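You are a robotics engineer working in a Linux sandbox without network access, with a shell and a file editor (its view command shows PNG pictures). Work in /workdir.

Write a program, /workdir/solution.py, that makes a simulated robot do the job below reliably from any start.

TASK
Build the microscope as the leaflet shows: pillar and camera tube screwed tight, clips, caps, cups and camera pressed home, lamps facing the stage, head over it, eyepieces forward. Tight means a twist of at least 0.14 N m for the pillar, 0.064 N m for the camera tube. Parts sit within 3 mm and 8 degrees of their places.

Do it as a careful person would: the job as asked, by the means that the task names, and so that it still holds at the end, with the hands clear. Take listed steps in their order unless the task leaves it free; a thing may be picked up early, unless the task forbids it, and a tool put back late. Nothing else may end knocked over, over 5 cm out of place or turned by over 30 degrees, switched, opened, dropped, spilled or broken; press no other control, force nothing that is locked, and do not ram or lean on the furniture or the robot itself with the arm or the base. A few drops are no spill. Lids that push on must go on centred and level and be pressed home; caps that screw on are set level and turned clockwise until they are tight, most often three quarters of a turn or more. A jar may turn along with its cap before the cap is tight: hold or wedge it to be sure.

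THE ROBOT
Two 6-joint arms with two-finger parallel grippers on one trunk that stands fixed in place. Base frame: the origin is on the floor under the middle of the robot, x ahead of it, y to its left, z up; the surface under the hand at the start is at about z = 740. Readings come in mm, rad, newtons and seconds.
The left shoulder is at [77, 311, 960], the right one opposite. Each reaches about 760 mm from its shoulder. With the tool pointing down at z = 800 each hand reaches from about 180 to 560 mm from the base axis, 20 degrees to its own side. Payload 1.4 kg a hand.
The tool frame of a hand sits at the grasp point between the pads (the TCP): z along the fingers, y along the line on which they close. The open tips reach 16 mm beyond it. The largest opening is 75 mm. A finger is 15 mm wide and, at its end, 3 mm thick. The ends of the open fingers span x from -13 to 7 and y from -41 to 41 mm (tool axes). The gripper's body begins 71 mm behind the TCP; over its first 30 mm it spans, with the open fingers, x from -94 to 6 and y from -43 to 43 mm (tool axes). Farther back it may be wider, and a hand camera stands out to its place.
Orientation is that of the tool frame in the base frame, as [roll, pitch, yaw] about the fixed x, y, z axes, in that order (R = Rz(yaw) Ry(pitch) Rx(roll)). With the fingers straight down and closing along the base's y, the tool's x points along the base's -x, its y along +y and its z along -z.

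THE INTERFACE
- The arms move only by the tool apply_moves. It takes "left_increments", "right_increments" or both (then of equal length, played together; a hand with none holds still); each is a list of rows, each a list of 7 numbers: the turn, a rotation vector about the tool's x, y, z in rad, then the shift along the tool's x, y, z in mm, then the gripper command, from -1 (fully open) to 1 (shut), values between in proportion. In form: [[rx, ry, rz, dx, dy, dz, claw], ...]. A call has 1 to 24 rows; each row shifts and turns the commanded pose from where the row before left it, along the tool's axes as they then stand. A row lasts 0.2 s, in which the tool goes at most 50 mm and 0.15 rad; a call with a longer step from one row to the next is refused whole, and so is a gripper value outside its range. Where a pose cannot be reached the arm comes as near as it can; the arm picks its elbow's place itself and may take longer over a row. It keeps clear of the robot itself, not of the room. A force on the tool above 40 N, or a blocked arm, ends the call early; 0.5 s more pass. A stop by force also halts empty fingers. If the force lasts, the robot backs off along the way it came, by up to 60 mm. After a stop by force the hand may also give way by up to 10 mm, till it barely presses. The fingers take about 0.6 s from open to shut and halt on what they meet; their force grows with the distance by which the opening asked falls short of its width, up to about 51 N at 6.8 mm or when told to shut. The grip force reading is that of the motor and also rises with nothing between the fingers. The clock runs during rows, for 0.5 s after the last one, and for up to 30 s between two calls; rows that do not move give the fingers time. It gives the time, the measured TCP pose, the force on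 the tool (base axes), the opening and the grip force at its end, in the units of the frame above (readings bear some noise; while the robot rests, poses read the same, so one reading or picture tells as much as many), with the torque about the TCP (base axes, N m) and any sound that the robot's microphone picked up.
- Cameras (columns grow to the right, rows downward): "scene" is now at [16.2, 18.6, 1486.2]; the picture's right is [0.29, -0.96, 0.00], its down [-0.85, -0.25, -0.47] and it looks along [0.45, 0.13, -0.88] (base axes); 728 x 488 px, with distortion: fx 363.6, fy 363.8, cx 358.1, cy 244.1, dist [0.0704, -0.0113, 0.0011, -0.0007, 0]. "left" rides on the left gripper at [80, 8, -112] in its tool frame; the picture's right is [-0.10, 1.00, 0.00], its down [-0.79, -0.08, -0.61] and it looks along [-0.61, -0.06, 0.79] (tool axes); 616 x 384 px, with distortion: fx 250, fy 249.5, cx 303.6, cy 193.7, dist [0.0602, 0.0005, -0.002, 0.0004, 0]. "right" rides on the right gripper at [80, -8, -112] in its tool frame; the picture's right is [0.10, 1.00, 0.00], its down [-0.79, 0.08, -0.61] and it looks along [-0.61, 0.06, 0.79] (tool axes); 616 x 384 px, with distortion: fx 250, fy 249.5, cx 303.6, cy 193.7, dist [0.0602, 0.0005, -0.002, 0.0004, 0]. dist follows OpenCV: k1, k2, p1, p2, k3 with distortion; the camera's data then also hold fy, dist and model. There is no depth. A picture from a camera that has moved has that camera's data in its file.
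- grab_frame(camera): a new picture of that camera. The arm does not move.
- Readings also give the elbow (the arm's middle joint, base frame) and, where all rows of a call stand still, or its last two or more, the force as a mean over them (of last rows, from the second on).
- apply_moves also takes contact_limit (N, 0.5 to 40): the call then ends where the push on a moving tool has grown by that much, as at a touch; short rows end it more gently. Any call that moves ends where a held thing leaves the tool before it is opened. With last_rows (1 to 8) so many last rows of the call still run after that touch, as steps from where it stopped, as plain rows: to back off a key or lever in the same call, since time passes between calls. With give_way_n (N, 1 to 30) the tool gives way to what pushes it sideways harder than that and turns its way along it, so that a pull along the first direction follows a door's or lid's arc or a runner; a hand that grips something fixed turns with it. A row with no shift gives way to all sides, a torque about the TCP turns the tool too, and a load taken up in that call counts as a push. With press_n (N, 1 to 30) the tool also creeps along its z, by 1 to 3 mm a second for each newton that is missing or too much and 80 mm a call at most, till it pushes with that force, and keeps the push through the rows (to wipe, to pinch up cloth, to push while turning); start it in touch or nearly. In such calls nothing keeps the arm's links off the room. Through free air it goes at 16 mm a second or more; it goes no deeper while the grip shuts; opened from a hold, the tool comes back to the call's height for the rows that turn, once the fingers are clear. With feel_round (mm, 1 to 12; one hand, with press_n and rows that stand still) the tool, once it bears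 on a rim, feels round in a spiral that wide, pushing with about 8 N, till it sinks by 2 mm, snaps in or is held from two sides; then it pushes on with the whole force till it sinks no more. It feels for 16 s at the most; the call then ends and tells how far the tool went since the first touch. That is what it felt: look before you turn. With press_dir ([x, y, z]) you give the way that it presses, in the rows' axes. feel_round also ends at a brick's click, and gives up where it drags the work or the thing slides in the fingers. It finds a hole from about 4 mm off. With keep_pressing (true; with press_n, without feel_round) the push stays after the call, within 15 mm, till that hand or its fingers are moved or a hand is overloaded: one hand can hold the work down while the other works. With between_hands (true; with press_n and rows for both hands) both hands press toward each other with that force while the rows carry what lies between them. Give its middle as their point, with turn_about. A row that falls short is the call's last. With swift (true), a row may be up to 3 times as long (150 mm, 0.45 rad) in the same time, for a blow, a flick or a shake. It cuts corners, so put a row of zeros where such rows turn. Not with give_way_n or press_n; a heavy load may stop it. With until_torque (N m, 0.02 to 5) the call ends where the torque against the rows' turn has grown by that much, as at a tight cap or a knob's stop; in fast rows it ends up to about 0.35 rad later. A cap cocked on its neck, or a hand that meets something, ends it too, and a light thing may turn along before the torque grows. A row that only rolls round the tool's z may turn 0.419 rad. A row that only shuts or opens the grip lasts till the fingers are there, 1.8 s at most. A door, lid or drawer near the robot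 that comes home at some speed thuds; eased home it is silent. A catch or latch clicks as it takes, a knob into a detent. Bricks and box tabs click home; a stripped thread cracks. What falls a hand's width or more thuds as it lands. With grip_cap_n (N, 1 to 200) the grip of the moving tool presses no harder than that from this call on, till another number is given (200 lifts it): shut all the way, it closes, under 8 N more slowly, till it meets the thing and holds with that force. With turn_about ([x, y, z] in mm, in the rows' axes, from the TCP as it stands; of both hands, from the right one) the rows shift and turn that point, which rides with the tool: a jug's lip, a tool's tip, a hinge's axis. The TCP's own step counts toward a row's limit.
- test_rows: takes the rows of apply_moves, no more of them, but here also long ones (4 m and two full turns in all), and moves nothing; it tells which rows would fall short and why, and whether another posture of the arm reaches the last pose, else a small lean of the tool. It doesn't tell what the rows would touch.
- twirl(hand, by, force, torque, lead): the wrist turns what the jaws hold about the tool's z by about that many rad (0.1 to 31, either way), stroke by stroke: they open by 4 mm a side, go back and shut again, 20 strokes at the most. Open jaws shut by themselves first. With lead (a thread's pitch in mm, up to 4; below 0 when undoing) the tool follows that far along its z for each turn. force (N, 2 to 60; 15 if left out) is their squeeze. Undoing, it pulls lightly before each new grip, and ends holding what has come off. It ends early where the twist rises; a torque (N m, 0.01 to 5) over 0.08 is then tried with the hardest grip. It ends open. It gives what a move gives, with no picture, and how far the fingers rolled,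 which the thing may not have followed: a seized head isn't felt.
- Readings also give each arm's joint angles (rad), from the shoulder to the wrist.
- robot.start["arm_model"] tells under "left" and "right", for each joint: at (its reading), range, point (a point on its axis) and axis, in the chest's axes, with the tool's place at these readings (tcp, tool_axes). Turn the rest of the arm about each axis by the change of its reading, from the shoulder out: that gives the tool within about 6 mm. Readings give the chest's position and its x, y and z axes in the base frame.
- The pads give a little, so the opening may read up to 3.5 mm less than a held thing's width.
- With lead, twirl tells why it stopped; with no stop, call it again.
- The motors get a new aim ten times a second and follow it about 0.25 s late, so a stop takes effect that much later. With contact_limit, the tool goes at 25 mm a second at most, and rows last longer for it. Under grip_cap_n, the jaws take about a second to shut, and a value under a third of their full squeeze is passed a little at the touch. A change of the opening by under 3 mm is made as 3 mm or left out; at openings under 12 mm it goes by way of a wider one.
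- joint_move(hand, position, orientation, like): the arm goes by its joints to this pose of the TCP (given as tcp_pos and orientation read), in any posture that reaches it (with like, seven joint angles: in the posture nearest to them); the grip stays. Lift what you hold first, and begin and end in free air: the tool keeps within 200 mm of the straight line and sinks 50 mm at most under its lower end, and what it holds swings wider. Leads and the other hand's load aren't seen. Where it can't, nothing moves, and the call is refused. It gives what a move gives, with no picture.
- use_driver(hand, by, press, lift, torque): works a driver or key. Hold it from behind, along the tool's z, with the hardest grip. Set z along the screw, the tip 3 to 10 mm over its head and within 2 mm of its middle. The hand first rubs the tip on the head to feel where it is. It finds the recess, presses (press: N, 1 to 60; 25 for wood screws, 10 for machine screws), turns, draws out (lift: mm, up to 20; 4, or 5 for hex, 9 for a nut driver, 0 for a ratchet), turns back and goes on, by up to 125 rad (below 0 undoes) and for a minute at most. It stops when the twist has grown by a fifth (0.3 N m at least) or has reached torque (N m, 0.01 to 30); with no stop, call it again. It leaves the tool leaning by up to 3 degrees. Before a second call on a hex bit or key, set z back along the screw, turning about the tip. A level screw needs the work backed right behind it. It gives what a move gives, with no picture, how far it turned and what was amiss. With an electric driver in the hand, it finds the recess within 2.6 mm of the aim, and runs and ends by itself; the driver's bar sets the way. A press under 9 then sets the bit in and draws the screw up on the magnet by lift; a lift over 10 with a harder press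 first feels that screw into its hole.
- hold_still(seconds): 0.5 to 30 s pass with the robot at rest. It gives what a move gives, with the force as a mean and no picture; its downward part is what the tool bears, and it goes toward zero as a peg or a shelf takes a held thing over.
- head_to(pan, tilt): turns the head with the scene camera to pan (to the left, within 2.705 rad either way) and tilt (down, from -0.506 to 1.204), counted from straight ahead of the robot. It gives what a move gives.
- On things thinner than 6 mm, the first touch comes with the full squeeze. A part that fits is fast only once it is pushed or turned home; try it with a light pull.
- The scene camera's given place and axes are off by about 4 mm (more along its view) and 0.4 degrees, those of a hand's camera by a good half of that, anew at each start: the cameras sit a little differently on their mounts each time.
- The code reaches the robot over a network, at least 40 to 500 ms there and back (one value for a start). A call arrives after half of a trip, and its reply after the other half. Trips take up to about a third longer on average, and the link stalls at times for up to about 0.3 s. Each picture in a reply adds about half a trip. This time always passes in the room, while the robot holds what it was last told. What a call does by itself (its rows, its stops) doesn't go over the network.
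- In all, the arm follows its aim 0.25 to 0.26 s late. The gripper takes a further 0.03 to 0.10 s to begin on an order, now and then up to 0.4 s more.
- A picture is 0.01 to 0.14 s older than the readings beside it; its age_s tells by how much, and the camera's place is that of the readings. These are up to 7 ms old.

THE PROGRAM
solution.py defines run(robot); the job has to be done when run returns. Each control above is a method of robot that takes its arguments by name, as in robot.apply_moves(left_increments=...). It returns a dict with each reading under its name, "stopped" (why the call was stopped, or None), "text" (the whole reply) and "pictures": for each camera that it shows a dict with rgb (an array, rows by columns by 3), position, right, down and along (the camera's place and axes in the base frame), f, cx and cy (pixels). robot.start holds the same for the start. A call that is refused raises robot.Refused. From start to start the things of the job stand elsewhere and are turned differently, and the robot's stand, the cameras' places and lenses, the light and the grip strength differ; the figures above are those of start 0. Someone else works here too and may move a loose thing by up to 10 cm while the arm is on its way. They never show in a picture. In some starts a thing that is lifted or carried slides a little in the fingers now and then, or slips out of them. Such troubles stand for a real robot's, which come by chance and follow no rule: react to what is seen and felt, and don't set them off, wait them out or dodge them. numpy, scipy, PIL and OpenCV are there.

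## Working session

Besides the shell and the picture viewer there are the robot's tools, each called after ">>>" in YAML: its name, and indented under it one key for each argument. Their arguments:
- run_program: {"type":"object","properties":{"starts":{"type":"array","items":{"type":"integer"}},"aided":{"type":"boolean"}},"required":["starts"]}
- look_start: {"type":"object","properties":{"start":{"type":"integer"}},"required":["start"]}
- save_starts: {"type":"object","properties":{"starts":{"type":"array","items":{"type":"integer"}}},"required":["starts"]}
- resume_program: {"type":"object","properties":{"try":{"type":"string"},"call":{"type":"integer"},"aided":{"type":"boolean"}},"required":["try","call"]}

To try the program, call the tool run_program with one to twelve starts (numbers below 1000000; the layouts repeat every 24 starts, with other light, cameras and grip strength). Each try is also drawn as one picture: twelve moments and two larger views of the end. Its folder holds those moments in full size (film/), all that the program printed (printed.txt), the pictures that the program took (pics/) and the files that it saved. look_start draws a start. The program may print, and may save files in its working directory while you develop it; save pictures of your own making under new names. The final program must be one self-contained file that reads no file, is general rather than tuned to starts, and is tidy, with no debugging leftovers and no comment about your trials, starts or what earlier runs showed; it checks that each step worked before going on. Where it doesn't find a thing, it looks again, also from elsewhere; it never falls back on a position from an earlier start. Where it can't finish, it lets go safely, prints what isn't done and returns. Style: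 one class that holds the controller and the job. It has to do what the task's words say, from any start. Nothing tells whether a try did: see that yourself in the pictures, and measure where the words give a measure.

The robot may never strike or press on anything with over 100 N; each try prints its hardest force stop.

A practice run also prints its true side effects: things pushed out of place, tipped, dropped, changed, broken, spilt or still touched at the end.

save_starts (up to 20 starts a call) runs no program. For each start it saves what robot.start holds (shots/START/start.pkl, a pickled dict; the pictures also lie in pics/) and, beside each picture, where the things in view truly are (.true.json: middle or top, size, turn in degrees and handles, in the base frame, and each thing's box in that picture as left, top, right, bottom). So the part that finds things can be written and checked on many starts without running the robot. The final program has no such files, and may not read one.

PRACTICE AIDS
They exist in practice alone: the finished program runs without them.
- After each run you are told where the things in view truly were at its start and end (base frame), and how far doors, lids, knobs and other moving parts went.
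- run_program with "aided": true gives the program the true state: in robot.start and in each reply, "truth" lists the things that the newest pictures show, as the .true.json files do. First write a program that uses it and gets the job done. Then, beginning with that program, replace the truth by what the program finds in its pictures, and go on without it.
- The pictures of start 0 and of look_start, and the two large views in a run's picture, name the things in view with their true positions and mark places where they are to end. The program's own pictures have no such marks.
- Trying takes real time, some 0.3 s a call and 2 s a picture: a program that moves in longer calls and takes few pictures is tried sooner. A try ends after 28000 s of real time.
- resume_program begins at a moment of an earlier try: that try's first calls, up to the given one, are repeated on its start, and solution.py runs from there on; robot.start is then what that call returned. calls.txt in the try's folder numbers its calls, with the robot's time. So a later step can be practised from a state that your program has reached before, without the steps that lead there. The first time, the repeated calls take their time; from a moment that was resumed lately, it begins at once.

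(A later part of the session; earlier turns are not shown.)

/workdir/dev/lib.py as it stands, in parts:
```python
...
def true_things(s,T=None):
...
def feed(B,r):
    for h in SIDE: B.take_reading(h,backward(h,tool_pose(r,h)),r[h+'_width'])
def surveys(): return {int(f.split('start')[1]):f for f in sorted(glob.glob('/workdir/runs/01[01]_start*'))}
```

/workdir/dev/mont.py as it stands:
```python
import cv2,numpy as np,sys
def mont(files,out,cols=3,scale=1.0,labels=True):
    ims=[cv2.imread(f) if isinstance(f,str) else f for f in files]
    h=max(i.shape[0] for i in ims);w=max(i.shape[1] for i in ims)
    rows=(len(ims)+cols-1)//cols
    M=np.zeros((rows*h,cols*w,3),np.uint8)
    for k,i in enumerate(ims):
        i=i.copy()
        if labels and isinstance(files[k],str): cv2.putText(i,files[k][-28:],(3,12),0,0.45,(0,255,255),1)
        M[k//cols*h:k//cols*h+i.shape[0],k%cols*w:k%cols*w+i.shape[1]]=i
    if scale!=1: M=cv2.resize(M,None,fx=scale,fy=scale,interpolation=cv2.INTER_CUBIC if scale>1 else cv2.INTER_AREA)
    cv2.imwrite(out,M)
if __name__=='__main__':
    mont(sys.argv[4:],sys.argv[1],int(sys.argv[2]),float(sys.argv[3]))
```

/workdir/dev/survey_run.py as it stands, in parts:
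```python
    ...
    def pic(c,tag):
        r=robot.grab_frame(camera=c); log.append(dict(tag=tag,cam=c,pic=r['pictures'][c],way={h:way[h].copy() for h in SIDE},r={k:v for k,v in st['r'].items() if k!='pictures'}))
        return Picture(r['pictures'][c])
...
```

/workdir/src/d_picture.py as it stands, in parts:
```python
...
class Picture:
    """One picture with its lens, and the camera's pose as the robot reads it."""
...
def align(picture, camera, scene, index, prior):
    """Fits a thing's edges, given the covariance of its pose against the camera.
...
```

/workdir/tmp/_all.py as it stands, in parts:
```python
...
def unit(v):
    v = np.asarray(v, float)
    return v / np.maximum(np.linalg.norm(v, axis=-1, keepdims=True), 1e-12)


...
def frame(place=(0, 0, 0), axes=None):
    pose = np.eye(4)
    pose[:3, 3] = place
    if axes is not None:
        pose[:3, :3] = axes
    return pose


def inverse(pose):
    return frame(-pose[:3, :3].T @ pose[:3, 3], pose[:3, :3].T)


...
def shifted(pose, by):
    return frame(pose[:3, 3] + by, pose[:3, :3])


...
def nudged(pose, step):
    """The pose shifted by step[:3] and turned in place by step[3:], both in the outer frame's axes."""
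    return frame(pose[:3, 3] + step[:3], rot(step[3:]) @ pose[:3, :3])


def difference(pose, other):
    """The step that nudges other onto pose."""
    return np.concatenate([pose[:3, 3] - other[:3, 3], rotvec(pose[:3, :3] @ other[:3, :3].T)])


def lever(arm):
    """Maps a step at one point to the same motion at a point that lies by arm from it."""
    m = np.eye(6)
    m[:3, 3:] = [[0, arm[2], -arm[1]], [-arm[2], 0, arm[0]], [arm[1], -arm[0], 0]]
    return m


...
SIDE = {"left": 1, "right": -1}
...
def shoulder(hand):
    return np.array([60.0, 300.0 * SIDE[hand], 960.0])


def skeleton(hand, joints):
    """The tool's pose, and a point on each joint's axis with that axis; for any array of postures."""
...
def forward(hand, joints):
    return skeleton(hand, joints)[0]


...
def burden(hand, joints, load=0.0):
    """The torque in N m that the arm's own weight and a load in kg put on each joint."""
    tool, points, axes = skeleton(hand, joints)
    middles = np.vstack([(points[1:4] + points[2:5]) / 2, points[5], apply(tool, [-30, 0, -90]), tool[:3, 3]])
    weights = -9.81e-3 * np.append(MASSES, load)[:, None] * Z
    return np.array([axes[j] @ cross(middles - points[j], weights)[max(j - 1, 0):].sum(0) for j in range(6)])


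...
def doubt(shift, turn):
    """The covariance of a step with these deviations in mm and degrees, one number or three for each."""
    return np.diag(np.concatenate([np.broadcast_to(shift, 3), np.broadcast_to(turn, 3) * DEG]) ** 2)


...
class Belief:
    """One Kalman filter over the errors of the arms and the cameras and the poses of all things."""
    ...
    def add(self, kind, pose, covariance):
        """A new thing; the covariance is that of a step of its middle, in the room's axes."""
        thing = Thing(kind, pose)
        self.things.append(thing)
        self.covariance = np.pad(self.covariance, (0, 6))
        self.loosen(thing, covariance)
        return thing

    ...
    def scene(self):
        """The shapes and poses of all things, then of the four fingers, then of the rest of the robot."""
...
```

```bash
cd /workdir && cat src/f_belief.py dev/lib.py dev/t16.py dev/survey_run.py
```

```text
# ---------------------------------------------------------------- what is known of the arms and the things

OFFSET, FLEX, PLAY, FOOT, MOUNT = slice(0, 6), slice(6, 12), slice(12, 18), slice(18, 24), slice(24, 30)
PLAY_SPREAD = np.array([1.5, 1.2, 1.5, 2.5, 2.5, 2.5]) * 1e-3
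ARM_SPREAD = np.concatenate([[0.02, 0.02, 0.02, 0.05, 0.03, 0.03], [0, 0.002, 0.003, 0.008, 0.008, 0], PLAY_SPREAD,
                             [14, 14, 10, 0.004, 0.004, 0.004], [1.8, 1.8, 2.2, 0.004, 0.004, 0.004]])
SCENE_SPREAD = np.array([4, 4, 7, 0.008, 0.008, 0.008])
FIRST = {"left": 0, "right": 30, "scene": 60, "things": 66}


def both(axes):
    return np.kron(np.eye(2), axes[:3, :3])


def doubt(shift, turn):
    """The covariance of a step with these deviations in mm and degrees, one number or three for each."""
    return np.diag(np.concatenate([np.broadcast_to(shift, 3), np.broadcast_to(turn, 3) * DEG]) ** 2)


class Thing:
    """A part or a fixture. Its pose counts from its holder: the room (None), a hand's name or another thing."""

    def __init__(self, kind, pose):
        self.kind, self.shape, self.pose, self.holder = kind, SHAPES[kind], pose, None
        self.seat, self.misses = None, 0


class Belief:
    """One Kalman filter over the errors of the arms and the cameras and the poses of all things."""

    def __init__(self):
        self.things, self.errors = [], np.zeros(FIRST["things"])
        self.covariance = np.diag(np.concatenate([ARM_SPREAD, ARM_SPREAD, SCENE_SPREAD]) ** 2)
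        self.read, self.width = {}, {}

    def span(self, owner, part=slice(0, 6)):
        first = FIRST[owner] if isinstance(owner, str) else FIRST["things"] + 6 * self.things.index(owner)
        return slice(first + part.start, first + part.stop)

    def take_reading(self, hand, joints, width):
        """An arm's play changes as it moves, so what was learnt of it fades."""
        kept = math.exp(-np.linalg.norm(joints - self.read.get(hand, joints)) / 0.35)
        span = self.span(hand, PLAY)
        self.errors[span] *= kept
        self.covariance[span] *= kept
        self.covariance[:, span] *= kept
        self.covariance[span, span] += (1 - kept ** 2) * np.diag(PLAY_SPREAD ** 2)
        self.read[hand], self.width[hand] = joints, width

    def held(self, hand):
        return next((thing for thing in self.things if thing.holder == hand), None)

    def torques(self, hand, read):
        return burden(hand, read, WEIGHTS.get(getattr(self.held(hand), "kind", None), 0))

    def bend(self, hand, read):
        """What has to be added to an arm's readings to get its true joint angles."""
        offset, flex, play = (self.errors[self.span(hand, part)] for part in (OFFSET, FLEX, PLAY))
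        return offset + flex * self.torques(hand, read) + play

    def posture(self, hand):
        return self.read[hand] + self.bend(hand, self.read[hand])

    def foot(self, hand):
        """Takes an arm's nominal frame to the room's."""
        return nudged(frame(shoulder(hand)), self.errors[self.span(hand, FOOT)]) @ frame(-shoulder(hand))

    def locate(self, owner):
        """The pose of a hand's tool or of a thing, and its step for a step of each of the filter's unknowns."""
        slopes = np.zeros((6, len(self.covariance)))
        if owner is None:
            return np.eye(4), slopes
        if isinstance(owner, str):
            joints, foot = self.posture(owner), self.foot(owner)
            pose, moves = foot @ forward(owner, joints), both(foot) @ jacobian(owner, joints)
            slopes[:, self.span(owner, OFFSET)] = slopes[:, self.span(owner, PLAY)] = moves
            slopes[:, self.span(owner, FLEX)] = moves * self.torques(owner, self.read[owner])
            slopes[:, self.span(owner, FOOT)] = lever(pose[:3, 3] - shoulder(owner))
            return pose, slopes
        holder, slopes = self.locate(owner.holder)
        pose = holder @ owner.pose
        slopes = lever(pose[:3, 3] - holder[:3, 3]) @ slopes
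        slopes[:, self.span(owner)] += both(pose)
        return pose, slopes

    def pose(self, owner):
        if owner is None:
            return np.eye(4)
        if isinstance(owner, str):
            return self.foot(owner) @ forward(owner, self.posture(owner))
        return self.pose(owner.holder) @ owner.pose

    def camera(self, name, picture):
        if name == "scene":
            pose, slopes, span = picture.read, np.zeros((6, len(self.covariance))), self.span(name)
        else:
            tool, slopes = self.locate(name)
            pose, span = tool @ inverse(forward(name, self.read[name])) @ picture.read, self.span(name, MOUNT)
            slopes = lever(pose[:3, 3] - tool[:3, 3]) @ slopes
        slopes[:, span] += both(pose)
        return pose @ nudged(np.eye(4), self.errors[span]), slopes

    def add(self, kind, pose, covariance):
        """A new thing; the covariance is that of a step of its middle, in the room's axes."""
        thing = Thing(kind, pose)
        self.things.append(thing)
        self.covariance = np.pad(self.covariance, (0, 6))
        self.loosen(thing, covariance)
        return thing

    def forget(self, thing):
        kept = np.delete(np.arange(len(self.covariance)), self.span(thing))
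        self.covariance = self.covariance[np.ix_(kept, kept)]
        self.things.remove(thing)

    def loosen(self, thing, covariance, axes=np.eye(3), about=None):
        """Allows that a thing has moved against its holder, by a step at one of its points in the given axes."""
        own = lever(-(thing.shape.middle if about is None else about)) @ both(self.pose(thing)[:3, :3].T @ axes)
        self.covariance[self.span(thing), self.span(thing)] += own @ covariance @ own.T

    def hand_over(self, thing, holder):
        """From now on a thing rides with another holder."""
        (pose, slopes), (base, base_slopes), span = self.locate(thing), self.locate(holder), self.span(thing)
        change = np.eye(len(self.covariance))
        change[span] = both(pose).T @ (slopes - lever(pose[:3, 3] - base[:3, 3]) @ base_slopes)
        self.covariance = change @ self.covariance @ change.T
        thing.holder, thing.pose = holder, inverse(base) @ pose

    def update(self, slopes, information, gradient, floor):
        """Takes in evidence on the step that slopes stand for, which is never better than floor."""
        shared = self.covariance @ slopes.T
        gain = shared @ np.linalg.inv(np.eye(len(slopes)) + information @ (slopes @ shared + floor))
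        change = gain @ gradient
        self.covariance -= gain @ information @ shared.T
        self.covariance = (self.covariance + self.covariance.T) / 2
        self.errors += change[:FIRST["things"]]
        for thing in self.things:
            thing.pose = thing.pose @ nudged(np.eye(4), change[self.span(thing)])

    def constrain(self, slopes, wanted, deviation):
        """Takes in that the steps which slopes stand for have these values."""
        information = np.diag(1 / np.broadcast_to(deviation, len(slopes)) ** 2)
        self.update(slopes, information, information @ wanted, 0)

    def between(self, thing, other, point):
        """The slopes of a thing's step against another thing or a hand, taken at a point of the room."""
        (a, slopes), (b, other_slopes) = self.locate(thing), self.locate(other)
        return lever(point - a[:3, 3]) @ slopes - lever(point - b[:3, 3]) @ other_slopes

    def scene(self):
        """The shapes and poses of all things, then of the four fingers, then of the rest of the robot."""
        fingers, rest = [], [(TRUNK, np.eye(4))]
        for hand in SIDE:
            tool, joints = self.pose(hand), apply(self.foot(hand), skeleton(hand, self.posture(hand))[1])
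            fingers += [(FINGERS[way], tool @ frame(way * self.width[hand] / 2 * Y)) for way in (1, -1)]
            rest += [(link, frame(a, rot(swing(Z, b - a)))) for link, a, b in zip(LINKS, joints[1:], joints[2:])]
            rest.append((GRIPPER, tool))
        return [(thing.shape, self.pose(thing)) for thing in self.things] + fingers + rest

    def observe(self, name, picture, thing, least=0.42, extra=None):
        """Fits a thing, or with thing = 0 or 1 a finger of the camera's hand, and learns from it if it fits.

        Gives the share of its edges that were found, or None if it is out of sight. With extra, the thing may have
        moved by a step of that covariance, and nothing is learnt: the share comes with the step that was seen."""
        scene, (camera, camera_slopes) = self.scene(), self.camera(name, picture)
        if isinstance(thing, Thing):
            index, (pose, slopes) = self.things.index(thing), self.locate(thing)
        else:
            index, (tool, slopes) = len(self.things) + 2 * list(SIDE).index(name) + thing, self.locate(name)
            pose = scene[index][1]
            slopes = lever(pose[:3, 3] - tool[:3, 3]) @ slopes
        shape = scene[index][0]
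        slopes = slopes - lever(pose[:3, 3] - camera[:3, 3]) @ camera_slopes
        sight = apply(pose, shape.middle) - camera[:3, 3]
        blur = 0.2 + 0.12 * np.linalg.norm(sight) / picture.lens[0, 0]
        floor = doubt(blur, blur / shape.radius / DEG)
        floor[:3, :3] += np.outer(sight, sight) * (blur / shape.radius) ** 2
        to_origin = lever(-pose[:3, :3] @ shape.middle)
        floor = to_origin @ floor @ to_origin.T
        prior = slopes @ self.covariance @ slopes.T + floor + (0 if extra is None else to_origin @ extra @ to_origin.T)
        fit = align(picture, camera, scene, index, prior)
        if fit is None:
            return None
        step, information, gradient, share = fit
        if extra is not None:
            return share, lever(pose[:3, :3] @ shape.middle) @ step
        if step @ np.linalg.solve(prior, step) > 40:
            return 0.0
        if share > least:
            self.update(slopes, information, gradient, floor)
        return share


import glob,pickle,json,sys,time
_src=''.join(open(f).read() for f in sorted(glob.glob('/workdir/src/[a-z]_*.py')))
open('/workdir/tmp/_all.py','w').write(_src)
exec(compile(_src,'/workdir/tmp/_all.py','exec'))
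np.set_printoptions(precision=2,suppress=True,linewidth=200)
from mont import mont
def overlay(pic,camera,scene,idx=None,zoom=3,box=None,flip=True,size=None,alledges=False):
    pts=[]
    for i in (range(len(scene)) if idx is None else idx):
        if alledges:
            sh,po=scene[i]; seen=inverse(camera)@po; p,_,ex=sh.outline(inverse(seen)[:3,3]); p=apply(seen,p[ex]); p=p[p[:,2]>15]
            if len(p):
                far=np.linalg.norm(p,axis=1); p=p[cast(scene,camera,p/far[:,None])[0]>far-1.2]; pts+=[(u,(0,255,255)) for u in pic.project(p)]
            continue
        e=Edges(pic,camera,scene,i)
        if e.count:
            e.measure(3)
            t,w=e.match(np.zeros(e.count),0.9)
            pts+=[(u,(0,255,0) if k>0.5*w0 else (0,0,255)) for u,k,w0 in zip(e.pixels,w,e.weight)]
    if box=='auto':
        P=np.array([u for u,_ in pts]) if pts else np.array([[0,0],[615,383.]]); c=(P.min(0)+P.max(0))/2; r=(P.max(0)-P.min(0)).max()/2+12
        box=(c[0]-r,c[1]-r,c[0]+r,c[1]+r); zoom=(size or 400)/(2*r)
    if box is None: box=(0,0,pic.width,pic.height)
    W,H=int(round((box[2]-box[0])*zoom)),int(round((box[3]-box[1])*zoom))
    M=np.array([[-zoom,0,zoom*box[2]],[0,-zoom,zoom*box[3]]],float) if flip else np.array([[zoom,0,-zoom*box[0]],[0,zoom,-zoom*box[1]]],float)
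    im=cv2.warpAffine(pic.rgb[...,::-1],M,(W,H),flags=cv2.INTER_CUBIC); im=(255*(im/255.)**0.75).astype(np.uint8)
    for u,c in pts:
        v=M[:,:2]@u+M[:,2]; cv2.circle(im,(int(v[0]*16),int(v[1]*16)),18,c,-1,cv2.LINE_AA,4)
    return im
def truth_pose(t,shape):
    R=rot([0,0,t['yaw']*DEG]); return frame(np.array(t['centre'])-R@shape.middle,R)
def alltruth(s):
    seen={}
    for c in ['scene','left','right']:
        for t in json.load(open(f'/workdir/shots/{s}/pics/000_{c}.true.json'))['things']: seen[(t['name'],tuple(t['centre']))]=t
    return list(seen.values())

NAMES={'microscope base':'base','blue filter':'filter','stage plate':'plate','spot lamp':'lamp','spacer sleeve':'sleeve','focus arm':'arm','microscope head':'head','eyepiece':'eyepiece','stage clip':'clip','pillar':'pillar','pillar cap':'cap','camera tube':'tube','microscope camera':'camera','eye cup':'cup'}
def true_things(s,T=None):
    "kind, pose, exact"
    out=[]
    for t in T or alltruth(s%24):
        k=NAMES.get(t['name'])
        if k is None: continue
        R=spin(2,t['yaw']*DEG); exact=t['tilt'] in (0,90)
        if t['tilt']>45:
            R=R@{'clip':spin(2,math.pi/2)@spin(1,-math.pi/2),'lamp':spin(2,math.pi/2)@spin(1,math.pi/2),'head':spin(0,t['tilt']*DEG) if t['tilt']<80 else spin(1,math.pi/2)}.get(k,spin(1,math.pi/2))
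        out.append((k,frame(np.array(t['centre'])-R@SHAPES[k].middle,R),exact))
        if k in('plate','pillar') and T is None: out.append(('wide tray' if k=='plate' else 'small tray',frame([*t['centre'][:2],740],spin(2,t['yaw']*DEG)),True))
    return out
def feed(B,r):
    for h in SIDE: B.take_reading(h,backward(h,tool_pose(r,h)),r[h+'_width'])
def surveys(): return {int(f.split('start')[1]):f for f in sorted(glob.glob('/workdir/runs/01[01]_start*'))}
from lib import *
out={}; AR=[]
for s,f in surveys().items():
    if len(sys.argv)>1 and str(s) not in sys.argv[1:]: continue
    L=[e for e in pickle.load(open(f+'/log.pkl','rb')) if 'pic' in e]; B=Belief(); feed(B,L[0]['r']); t0=time.time(); TT=true_things(s)
    for k,p,ex in TT:
        B.add(k,p,doubt((3,3,0.05),(0.02,0.02,1)) if k=='base' else doubt((3,3,0.5),(0.3,0.3,2)) if 'tray' in k else doubt((3,3,0.7),(1,1,4)) if ex else doubt((4,4,4),(10,10,8)))
    sh={}; inn=[]; cams=[]
    for i,e in enumerate(L):
        feed(B,e['r']); pic=Picture(e['pic']); c=e['cam']; C0=B.camera(c,pic)[0]
        if c!='scene':
            for k in (0,1): sh.setdefault('finger',[]).append(B.observe(c,pic,k))
        for t in sorted(B.things,key=lambda t:(t.kind!='base','tray' in t.kind,-t.shape.radius)):
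            r=B.observe(c,pic,t)
            if r is not None: sh.setdefault(t.kind,[]).append(r)
        C=B.camera(c,pic)[0]; d=difference(C,C0); p=C[:3,3]+300*C[:3,2]; inn.append(np.linalg.norm((lever(p-C[:3,3])@d)[:3])); cams.append(C)
    err=np.array([apply(B.pose(t),t.shape.middle)-apply(p,t.shape.middle) for t,(k,p,ex) in zip(B.things,TT)]); ok=np.array([ex and 'tray' not in k for k,p,ex in TT])
    P=np.array([apply(p,SHAPES[k].middle) for k,p,ex in TT]); A=np.zeros((ok.sum(),2,3)); A[:,0,0]=A[:,1,1]=1; A[:,0,2]=-P[ok,1]; A[:,1,2]=P[ok,0]-450; x=np.linalg.lstsq(A.reshape(-1,3),err[ok,:2].ravel(),rcond=None)[0]; res=err[ok].copy(); res[:,:2]-=A@x
    print(s,'%.0fs'%(time.time()-t0),'innov',np.array(inn).round(1),'\n  gauge',x*[1,1,57],'rms',np.sqrt((res**2).mean(0)),'worst',[k for (k,p,e),o in zip(TT,ok) if o][np.linalg.norm(res,axis=1).argmax()],np.linalg.norm(res,axis=1).max().round(1))
    if len(sys.argv)>1: print({k:np.percentile([x for x in v if x is not None],[10,50]).round(2).tolist() for k,v in sh.items()})
    AR+=[B.errors[:30],B.errors[30:60]]; out[s]=dict(cams=cams,things=[(t.kind,B.pose(t)) for t in B.things],errors=B.errors)
AR=np.array(AR); sc=np.r_[[1e3]*18,1,1,1,1e3,1e3,1e3,1,1,1,1e3,1e3,1e3]
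for n,a in (('left',AR[::2]),('right',AR[1::2])): print(n,'mean',(a.mean(0)*sc).round(1),'\n sd',(a.std(0)*sc).round(1))
if len(sys.argv)==1: pickle.dump(out,open('tmp/surveyfit.pkl','wb'))
import sys,os,time,pickle,glob,json
exec(''.join(open(f).read() for f in sorted(glob.glob('/workdir/src/[a-e]_*.py'))))
PARK=np.array([0,-0.7,1.6,0.3,0,0])
FR=np.array([4,11,9,7,6,6])*1e-3
def run(robot):
    np.set_printoptions(precision=1,suppress=True,linewidth=200)
    log=[]; aim={h:tool_pose(robot.start,h) for h in SIDE}; q={h:backward(h,aim[h]) for h in SIDE}; st={}
    push={}; sag={h:np.zeros(6) for h in SIDE}; way={h:np.zeros(6) for h in SIDE}
    def take(r):
        st['r']=r
        for h in SIDE: q[h]=backward(h,tool_pose(r,h))
        return r
    def play(h,Q):
        for i in range(0,len(Q),24):
            rows=[]
            for G in forward(h,Q[i:i+24]):
                D=inverse(aim[h])@G; rows.append([*map(float,rotvec(D)),*map(float,D[:3,3]),-1.]); aim[h]=G
            r=take(robot.apply_moves(**{h+'_increments':rows}))
            if r['stopped'] or 'commanded' in r['text']: print('STOP',r['stopped'],r['text'][:300]); aim[h]=tool_pose(r,h); return False
        return True
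    def glide(h,goal,dead=0.0015,gain=0.6):
        q0=q[h].copy(); d=goal-q0; P=forward(h,q0+np.linspace(0,1,21)[:,None]*d)
        S=20*max(max(np.linalg.norm(difference(a,b)[:3])/36,np.linalg.norm(difference(a,b)[3:])/0.11) for a,b in zip(P,P[1:]))
        n=int(np.ceil(max(S+4,min(2+8*np.sqrt(S),7)))) if S<3 else int(np.ceil(S+5)); t=np.arange(n)+1.
        v=np.minimum(1,np.minimum(t/3,((n+1-t)/5.)**1.6)); f=np.cumsum(v)/v.sum()
        w=np.sign(d)*(abs(d)>dead); lag0=backward(h,aim[h])-q0; lag=np.where(w!=0,sag[h]+FR*w,lag0-d)
        push[h]=w; play(h,q0+f[:,None]*d+lag0+(lag-lag0)*np.minimum(1,t/2)[:,None])
        res=backward(h,aim[h])-q[h]-sag[h]-FR*w; sag[h]+=gain*res*(w!=0); way[h]=np.where(abs(q[h]-q0)>0.002,np.sign(q[h]-q0),way[h])
        e=difference(forward(h,q[h]),forward(h,goal)); log.append(dict(tag='move',h=h,q0=q0,goal=goal,q=q[h].copy(),aim=backward(h,aim[h]),w=w,n=n,e=e))
        return e
    def fine(h,goal,mode):
        q0=q[h].copy(); d=goal-q0; a0=backward(h,aim[h]); w=np.sign(d)*(abs(d)>0.0015)
        if mode==0: step=d; n=4
        elif mode in(1,3): step=(0.9*d+w*FR*1.2*(w!=push[h]))*(w!=0); n=4 if mode==1 else 12
        else: step=d; n=14
        t=(np.arange(n)+1.)/n; Q=a0+np.minimum(1,t*(3 if mode==2 else 1))[:,None]*step
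        if mode==2: Q=Q+(np.array([0,1,0,-1]*4)[:n]*(1.15-t)*(t<0.99))[:,None]*FR*2.6*[1,1,-1,1,1,1]
        play(h,Q); push[h]=np.where(w!=0,w,push[h]); way[h]=np.where(abs(q[h]-q0)>0.002,np.sign(q[h]-q0),way[h])
        e=difference(forward(h,q[h]),forward(h,goal)); log.append(dict(tag='fine',mode=mode,h=h,q0=q0,goal=goal,q=q[h].copy(),aim=backward(h,aim[h]),a0=a0,w=w,n=n,e=e))
        return e
    def pic(c,tag):
        r=robot.grab_frame(camera=c); log.append(dict(tag=tag,cam=c,pic=r['pictures'][c],way={h:way[h].copy() for h in SIDE},r={k:v for k,v in st['r'].items() if k!='pictures'}))
        return Picture(r['pictures'][c])
    take(robot.start)
    for h in SIDE: glide(h,PARK)
    p=pic('scene','scene')
    c=p.smooth; green=(c[...,1]>1.2*c[...,0])&(c[...,1]>1.06*c[...,2]); n,lab,stt,_=cv2.connectedComponentsWithStats(green.astype(np.uint8)); k=1+stt[1:,4].argmax()
    px=np.argwhere(lab==k)[::5,::-1]; R=p.rays(px)@p.read[:3,:3].T; W=p.read[:3,3]+R*((740-p.read[2,3])/R[:,2:])
    lo,hi=np.percentile(W[:,:2],[0.3,99.7],axis=0); pass
    S=int(os.getcwd().split('start')[-1])%24
    tr=[t for c in ('scene','left','right') for t in json.load(open(f'/workdir/shots/{S}/pics/000_{c}.true.json'))['things']]
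    B=np.array([t for t in tr if t['name']=='microscope base'][0]['centre']); rng=np.random.default_rng(S)
    def ok(h,Q,m=45):
        b=balls(h,Q,75); 
        return ((b[...,2]-RADII>900)&(b[...,1]+RADII<hi[1]-m)&(b[...,0]+RADII<lo[0]+470+0.35*(b[...,2]-740)-m)&((b[...,0]-RADII>190)|(b[...,2]-RADII>1060)|(np.arange(len(RADII))>=len(BALLS)))&(SIDE[h]*b[...,1]-RADII>-190)).all(-1)
    for h in SIDE:
        x0,x1=lo[0]+110,lo[0]+370; ys=(hi[1]-150,(hi[1]+B[1])/2-30) if h=='left' else (lo[1]+150,(lo[1]+B[1])/2+30)
        T=[B,B+[-60,30*SIDE[h],0],B+[30,40*SIDE[h],0],[x1,ys[1],740],[x1,ys[0],740],[x0,ys[0],740],[x0,ys[1],740],B+[-100,0,0]]; done=[]
        for t in T:
            N=4000; el=rng.uniform(45,90,N)*DEG; az=rng.uniform(-np.pi,np.pi,N); d=rng.uniform(270,420,N)
            Rm=spin(2,az)@spin(1,np.pi/2+el)@spin(2,rng.uniform(-np.pi,np.pi,N)); cam=np.array(t)-d[:,None]*Rm[:,:,2]; Rt=Rm@spin(1,15*DEG)
            Q=backward(h,frames(cam-Rt@[80,0,-112],Rt)); k=np.flatnonzero(slack(Q)>0.15); k=k[ok(h,Q[k])]
            sc=-d[k]/150+(np.minimum(np.linalg.norm(Q[k,None]-np.array(done),axis=2).min(1),1.0) if done else 0)-0.15*np.linalg.norm(Q[k]-q[h],axis=1)
            for i in k[np.argsort(-sc)][:60]:
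                if ok(h,q[h]+np.linspace(0.1,1,15)[:,None]*(Q[i]-q[h]),30).all():
                    es=[glide(h,Q[i])]
                    for it in range(5):
                        if len(done)%2==0: es.append(fine(h,Q[i],(len(done)//2+S)%4))
                    pic(h,'view'); done.append(Q[i]); break
            else: print(h,'no view',t)
        if not ok(h,q[h]+np.linspace(0.1,1,15)[:,None]*(PARK-q[h]),20).all(): print('park path?')
        glide(h,PARK)
    pic('scene','scene')
    pickle.dump(log,open('log.pkl','wb'))
```

View /workdir/start0/pics/000_scene.png

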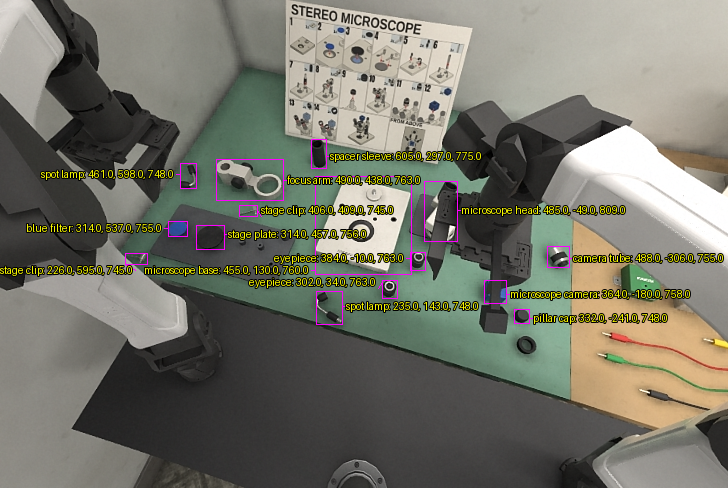

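```bash
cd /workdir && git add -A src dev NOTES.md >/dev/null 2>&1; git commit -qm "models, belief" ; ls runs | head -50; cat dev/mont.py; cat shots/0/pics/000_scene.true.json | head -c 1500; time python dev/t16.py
```

```text
003_start2
004_start2
005_start2
006_start0
006_start2
007_start11
007_start23
007_start9
008_start2
008_start23
010_start2
011_start0
011_start1
011_start10
011_start11
011_start13
011_start3
011_start4
011_start5
011_start6
011_start7
011_start8
011_start9
import cv2,numpy as np,sys
def mont(files,out,cols=3,scale=1.0,labels=True):
    ims=[cv2.imread(f) if isinstance(f,str) else f for f in files]
    h=max(i.shape[0] for i in ims);w=max(i.shape[1] for i in ims)
    rows=(len(ims)+cols-1)//cols
    M=np.zeros((rows*h,cols*w,3),np.uint8)
    for k,i in enumerate(ims):
        i=i.copy()
        if labels and isinstance(files[k],str): cv2.putText(i,files[k][-28:],(3,12),0,0.45,(0,255,255),1)
        M[k//cols*h:k//cols*h+i.shape[0],k%cols*w:k%cols*w+i.shape[1]]=i
    if scale!=1: M=cv2.resize(M,None,fx=scale,fy=scale,interpolation=cv2.INTER_CUBIC if scale>1 else cv2.INTER_AREA)
    cv2.imwrite(out,M)
if __name__=='__main__':
    mont(sys.argv[4:],sys.argv[1],int(sys.argv[2]),float(sys.argv[3]))
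{"time_s": 0.0, "things": [{"name": "microscope base", "centre": [455.0, 130.0, 760.0], "size": [170.0, 220.0, 41.0], "yaw": -91.0, "tilt": 0, "foot_top_z": [740.0, 781.0], "box": [315, 176, 411, 274]}, {"name": "blue filter", "centre": [314.0, 537.0, 755.0], "size": [40.0, 40.0, 3.0], "yaw": -90.0, "tilt": 0, "foot_top_z": [754.0, 757.0], "box": [168, 221, 187, 236]}, {"name": "stage plate", "centre": [314.0, 457.0, 756.0], "size": [60.0, 60.0, 5.0], "yaw": -90.0, "tilt": 0, "foot_top_z": [754.0, 759.0], "box": [196, 225, 224, 249]}, {"name": "spot lamp", "centre": [461.0, 598.0, 748.0], "size": [17.0, 44.0, 74.0], "yaw": 132.0, "tilt": 90, "foot_top_z": [739.0, 758.0], "box": [180, 163, 196, 188]}, {"name": "spot lamp", "centre": [235.0, 143.0, 748.0], "size": [17.0, 44.0, 74.0], "yaw": -15.0, "tilt": 90, "foot_top_z": [739.0, 758.0], "box": [316, 291, 342, 324]}, {"name": "spacer sleeve", "centre": [605.0, 297.0, 775.0], "size": [32.0, 32.0, 70.0], "yaw": -25.0, "tilt": 0, "foot_top_z": [740.0, 810.0], "box": [311, 139, 326, 168]}, {"name": "focus arm", "centre": [490.0, 438.0, 763.0], "size": [68.0, 161.0, 46.0], "yaw": -2.0, "tilt": 0, "foot_top_z": [740.0, 786.0], "box": [216, 159, 283, 200]}, {"name": "microscope head", "centre": [485.0, -49.0, 809.0], "size": [90.0, 102.0, 123.0], "yaw": 69.0, "tilt": 6, "foot_top_z": [742.0, 877.0], "box": [424, 181, 457, 241]}, {"name": "eyepiece", "centre": [302.0, 34.0, 763.0], "size": [29.0, 29.0, 47.0], "yaw": 71.0, "tilt": 0, "2 2s innov [ 3.3 26.6  1.8  2.8  2.3  2.   1.9  3.2  3.2 12.6  2.1  3.6  5.4  0.7  2.8  2.4  1.5  0.5] 
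  gauge [ 0.2  -0.22  0.01] rms [0.77 1.42 0.52] worst sleeve 2.5
0 2s innov [ 6.1  5.   0.7  0.9  3.1  4.2  7.6  1.1  4.1 20.7  2.4  1.9  4.1  2.   1.   2.1  4.2  0.4] 
  gauge [ 0.26 -0.18  0.02] rms [0.71 1.53 0.62] worst cap 2.7
1 2s innov [ 7.6 22.8  3.3  3.4  3.4  3.4  1.2  2.9  3.8  2.6  0.7  3.   1.2  3.4  2.1  1.2  2.6  0.4] 
  gauge [-0.1   0.53  0.04] rms [0.81 1.48 0.69] worst filter 2.9
10 2s innov [ 8.4 22.7  2.2  2.1  2.2  2.4  3.5  0.6  1.   8.7  6.1  5.2  2.7  6.9  4.9  5.5  4.4  0.2] 
  gauge [0.14 0.2  0.02] rms [1.91 1.24 0.53] worst clip 6.6
11 2s innov [11.9 11.4  1.2  3.6  4.   6.5  7.4  3.3  5.2 12.2  1.2  2.6  2.9  7.2  1.7  2.7  3.3  0.3] 
  gauge [ 0.08 -0.01  0.03] rms [1.11 2.25 0.66] worst plate 4.2
13 2s innov [11.4  7.5  1.7  2.7  4.7  1.9  1.7  3.   1.4 19.4  4.2  6.9  3.9  3.8  3.5  3.   3.8  0.1] 
  gauge [ 0.36 -0.23  0.04] rms [0.88 1.49 0.58] worst camera 3.0
3 2s innov [ 2.4 21.1  5.1  1.8  3.2  2.5  2.7  0.3  3.2  4.3  1.9  2.8  3.   4.3  3.5  3.3  6.   0.1] 
  gauge [ 0.09 -0.06 -0.01] rms [0.73 1.93 0.68] worst camera 2.9
4 2s innov [ 5.8 22.7  7.2  4.7  3.4  4.1  5.   3.3  5.  11.5 16.8  4.6  5.1  3.1  3.   6.7  4.   0.2] 
  gauge [ 0.08 -0.26 -0.09] rms [0.65 1.8  0.54] worst cap 3.6
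5 2s innov [ 3.3 10.1  3.9  3.4  1.   1.5  6.4  3.   1.7 14.7  2.5  1.3  4.4  0.9  3.4  2.3  3.7  1.3] 
  gauge [-1.02 -1.14  0.21] rms [0.84 1.9  0.45] worst camera 3.3
6 2s innov [3.8 9.5 0.5 5.  5.4 3.5 5.8 1.8 1.6 3.9 1.2 3.1 2.5 1.  1.8 2.  2.1 0.5] 
  gauge [-0.48  0.39  0.14] rms [0.82 1.67 0.54] worst tube 3.3
7 2s innov [1.8 7.2 3.2 6.1 4.6 3.3 6.3 3.4 1.5 5.1 3.6 4.3 5.7 2.6 1.5 3.  3.3 0.3] 
  gauge [-0.07 -0.31  0.  ] rms [0.63 1.56 0.61] worst eyepiece 2.6
8 2s innov [ 3.3 11.8  0.7  6.   4.3  2.5  2.5  2.6  3.3  8.7  5.9  2.   2.7  1.4  1.5  2.   1.7  0.3] 
  gauge [ 0.1  -0.08 -0.01] rms [0.7  1.56 0.61] worst arm 2.9
9 2s innov [13.7 22.5  2.6  4.2  3.5  5.6  2.4  2.8  5.  11.2  2.9  1.1  3.2  1.2  5.1  1.4  0.7  0.2] 
  gauge [-0.05 -0.05 -0.03] rms [0.97 2.06 0.63] worst clip 4.3
left mean [ 1.8  3.9  1.5 13.5 -3.2 -6.9  0.   0.1  0.1  6.8  7.5  0.   0.  -0.  -0.   0.  -0.   0.   3.5 -0.4 -0.7  0.7 -6.3 -0.1  0.7 -1.1 -3.   1.2 -3.2  1.1] 
 sd [ 7.3  7.4 10.8 49.4 20.7 47.8  0.   0.8  0.9  4.3  5.3  0.   0.   0.   0.   0.   0.   0.  12.4  2.9  3.1  3.4  3.8  0.4  1.5  1.3  1.5  2.3  2.7  2.2]
right mean [ -0.3  -0.4   4.9 -28.6   0.2  -6.4   0.    0.9   0.1   2.7   7.2   0.   -0.   -0.   -0.    0.    0.   -0.   -5.6  -1.1   3.5  -1.4  -5.8   0.1  -0.4  -0.8  -1.1   0.4   3.6  -2.6] 
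 sd [ 4.4 10.1 10.6 27.2 17.2 26.   0.   0.3  1.7  4.4  6.4  0.   0.   0.   0.   0.   0.   0.   8.6  2.   3.7  2.1  3.1  1.6  1.1  1.4  2.1  2.2  3.9  5.1]bash: git: command not found

real	0m28.523s
user	0m49.366s
sys	0m0.108s
```

```bash
cd /workdir && mkdir -p bak && cat > dev/t17.py <<'EOF'
from lib import *
# free camera fits against the true things
F=pickle.load(open('tmp/surveyfit.pkl','rb')); out={}
for s,f in surveys().items():
    L=[e for e in pickle.load(open(f+'/log.pkl','rb')) if 'pic' in e]; TT=true_things(s); B=Belief(); feed(B,L[0]['r'])
    for (k,p,ex),(k2,p2) in zip(TT,F[s]['things']): B.add(k,p if ex and 'tray' not in k else p2,doubt(1,1))
    B.errors=F[s]['errors']; V=[]
    for e,C in zip(L,F[s]['cams']):
        feed(B,e['r']); pic=Picture(e['pic']); sc=B.scene()
        for it,sg in enumerate((2,0.7,0.5)):
            H=np.eye(6)*1e-6; g=np.zeros(6); per=[]
            for i,(k,p,ex) in enumerate(TT):
                if not ex or 'tray' in k: continue
                pr=doubt(sg,sg*0.5); r=align(pic,C,sc,i,pr)
                if r is None or r[3]<0.5: continue
                step,I,gr,sh=r; po=sc[i][1]; M=-lever(po[:3,3]-C[:3,3]); fl=doubt(0.45,0.6)
                A=np.linalg.inv(np.eye(6)+I@fl); H+=M.T@A@I@M; g+=M.T@A@gr; per.append((i,step))
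            C=nudged(C,np.linalg.solve(H+np.linalg.inv(doubt(10,3)),g))
        V.append(dict(cam=e['cam'],C=C,H=H,read=pic.read,q={h:B.read[h] for h in SIDE},way=e['way'],per=per))
    out[s]=V
    print(s,[len(v['per']) for v in V],flush=True)
pickle.dump(out,open('tmp/freecams.pkl','wb'))
EOF
time python dev/t17.py
cat > dev/t18.py <<'EOF'
from lib import *
from scipy.optimize import least_squares
O=pickle.load(open('tmp/freecams.pkl','rb'))
def fit(V,h,terms,show=False):
    names={'off':(6,[.03,.03,.03,.05,.03,.04]),'flex':(6,[.01,.004,.006,.015,.015,.01]),'way':(6,[.006]*6),'sgn':(6,[.006]*6),'foot':(6,[20,20,15,.01,.01,.01]),'mount':(6,[2.5]*3+[.005]*3),'gain':(6,[.02]*6),'sin':(12,[.01]*12),'len':(3,[4]*3)}
    sd=np.concatenate([names[t][1] for t in terms])
    def res(x):
        P={};i=0
        for t in terms: P[t]=x[i:i+names[t][0]]*names[t][1]; i+=names[t][0]
        R=[];E=[]
        for v in V:
            q=v['q'][h]; tau=v['tau']; b=P['off']+P.get('flex',0)*tau+P.get('way',0)*v['way'][h]+P.get('sgn',0)*np.tanh(tau/0.1)+P.get('gain',0)*q
            if 'sin' in P: b=b+P['sin'][:6]*np.sin(q)+P['sin'][6:]*np.cos(q)
            T,pts,ax=skeleton(h,q+b)
            if 'len' in P: T=shifted(T,P['len']@unit(np.diff(pts[1:5],axis=0)))
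            C=nudged(frame(shoulder(h)),P['foot'])@frame(-shoulder(h))@T@v['m']@nudged(np.eye(4),P['mount'])
            d=difference(C,v['C']); R.append(v['L']@d); E.append(np.r_[(lever(300*C[:3,2])@d)[:3]@C[:3,:3],d[3:]@C[:3,:3]*1e3])
        return np.concatenate(R+[x]),np.array(E)
    x=np.zeros(len(sd))
    for it in range(3):
        r=res(x)[0]; J=np.array([(res(x+1e-3*e)[0]-r)/1e-3 for e in np.eye(len(x))]).T; x=x-np.linalg.lstsq(J,r,rcond=None)[0]
    r,E=res(x); return r@r+np.linalg.slogdet(J.T@J)[1],(r[:-len(x)]**2).sum(),E,x*sd
for terms in (['off','foot','mount'],['off','foot','mount','flex'],['off','foot','mount','flex','way'],['off','foot','mount','flex','sgn'],['off','foot','mount','flex','gain'],['off','foot','mount','flex','sin'],['off','foot','mount','flex','len']):
    tot=[];EE=[];XX=[]
    for s,V in O.items():
        for h in SIDE:
            W=[v for v in V if v['cam']==h and len(v['per'])>=3]
            for v in W: v['tau']=burden(h,v['q'][h]); v['m']=inverse(forward(h,v['q'][h]))@v['read']; v['L']=np.linalg.cholesky(v['H']).T
            a,b,E,x=fit(W,h,terms); tot.append((a,b,6*len(W))); EE.append(E); XX.append(x)
    print(terms,np.sum(tot,0).round(),'rms',np.sqrt((np.vstack(EE)**2).mean(0)))
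    if len(terms)>3: print('   mean',np.mean(XX,0)[18:]*1e3,'\n   sd',np.std(XX,0)[18:]*1e3)
EOF
time python dev/t18.py
```

```text
2 [16, 6, 8, 12, 8, 2, 6, 7, 6, 6, 6, 6, 5, 9, 6, 8, 7, 16]
0 [15, 6, 6, 5, 3, 6, 7, 8, 4, 6, 7, 6, 3, 7, 7, 5, 6, 15]
1 [15, 8, 7, 6, 4, 3, 4, 7, 7, 8, 8, 6, 4, 2, 3, 7, 7, 15]
10 [15, 8, 7, 5, 6, 8, 9, 7, 6, 7, 7, 6, 4, 1, 3, 3, 8, 15]
11 [14, 4, 8, 5, 5, 6, 9, 8, 9, 6, 9, 11, 4, 1, 13, 6, 9, 14]
13 [15, 4, 6, 6, 7, 4, 4, 8, 7, 2, 9, 7, 12, 6, 4, 4, 5, 15]
3 [16, 5, 6, 4, 7, 6, 5, 4, 7, 8, 4, 9, 6, 7, 9, 7, 7, 16]
4 [15, 4, 7, 7, 8, 3, 10, 12, 7, 6, 8, 9, 3, 3, 3, 3, 5, 15]
5 [13, 4, 4, 5, 4, 4, 6, 7, 4, 3, 4, 4, 4, 4, 4, 10, 7, 13]
6 [14, 5, 5, 4, 2, 4, 5, 6, 6, 7, 7, 7, 4, 2, 6, 12, 7, 14]
7 [14, 7, 4, 9, 5, 5, 7, 9, 4, 7, 5, 7, 3, 6, 9, 8, 6, 14]
8 [14, 5, 3, 5, 8, 3, 7, 6, 4, 4, 7, 4, 5, 4, 3, 6, 7, 14]
9 [16, 5, 7, 4, 6, 8, 6, 8, 7, 8, 9, 5, 4, 2, 5, 8, 9, 16]
['off', 'foot', 'mount'] [8849. 5631. 1200.] rms [0.78 0.75 1.14 6.25 5.36 4.06]
['off', 'foot', 'mount', 'flex'] [7622. 4047. 1200.] rms [0.69 0.66 1.   5.81 4.76 3.51]
   mean [ 0.    0.83 -2.43  9.19  7.88 -1.21] 
   sd [ 0.    0.64  4.69  8.25 17.68  9.39]
['off', 'foot', 'mount', 'flex', 'way'] [6180. 1817. 1200.] rms [0.56 0.55 0.84 5.64 4.36 3.13]
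   mean [-0.    0.77 -1.25  7.43 10.97  0.   -1.54 -0.45 -0.07 -0.55 -0.04 -1.01] 
   sd [ 0.    0.69  3.78  7.19 13.02  4.56  0.75  0.81  1.12  1.21  1.56  1.  ]
['off', 'foot', 'mount', 'flex', 'sgn'] [6987. 3170. 1200.] rms [0.61 0.62 0.9  5.58 4.69 3.45]
   mean [ 0.    0.89 -1.7   5.92  7.36  0.09 -0.   -0.05  0.55  1.21  0.14  0.43] 
   sd [ 0.    0.7   4.57  8.89 23.03  1.82  0.    0.68  1.2   3.95  4.47  6.54]
['off', 'foot', 'mount', 'flex', 'gain'] [7148. 2929. 1200.] rms [0.59 0.63 0.89 5.82 4.5  3.49]
   mean [-0.   -0.04 -1.72 12.1   6.56 -1.61 -1.93 12.12  5.4   3.11 -2.7  -0.25] 
   sd [ 0.    1.77  3.2  11.63 23.35  7.57  3.68 12.77  6.71 15.26 15.09  1.43]
['off', 'foot', 'mount', 'flex', 'sin'] [6723. 2390. 1200.] rms [0.55 0.57 0.87 5.63 4.53 3.31]
   mean [ 0.    0.97 -1.32  8.98  6.35 -0.86  0.47  1.82 -5.01  1.98 -2.85 -0.73  2.52 -2.79 -4.12  1.16  0.08 -0.55] 
   sd [ 0.    1.02  3.44  8.61 20.61  5.32  6.74  4.22  7.8   8.43 11.56  2.55 14.63  6.48  6.    8.88  9.96  2.59]
['off', 'foot', 'mount', 'flex', 'len'] [7370. 3588. 1200.] rms [0.65 0.62 0.98 5.61 4.59 3.34]
   mean [   0.      0.77   -2.2     8.94    6.89   -0.6  1348.63 -853.74 -487.1 ] 
   sd [   0.      0.5     4.85    7.98   17.2     9.12 1534.98 2387.35 4189.46]
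real	0m37.917s
user	1m6.948s
sys	0m0.068s

real	0m10.586s
user	0m10.747s
sys	0m0.020s
```

```bash
cd /workdir && cat > dev/t19.py <<'EOF'
from lib import *
ims=[]
for s in (4,7,13,9):
    e=[e for e in pickle.load(open(surveys()[s]+'/log.pkl','rb')) if 'pic' in e][0]; ims.append(np.asarray(e['pic']['rgb'])[...,::-1])
mont(ims,'tmp/m.png',2)
EOF
python dev/t19.py
```

```text
(no output)
```

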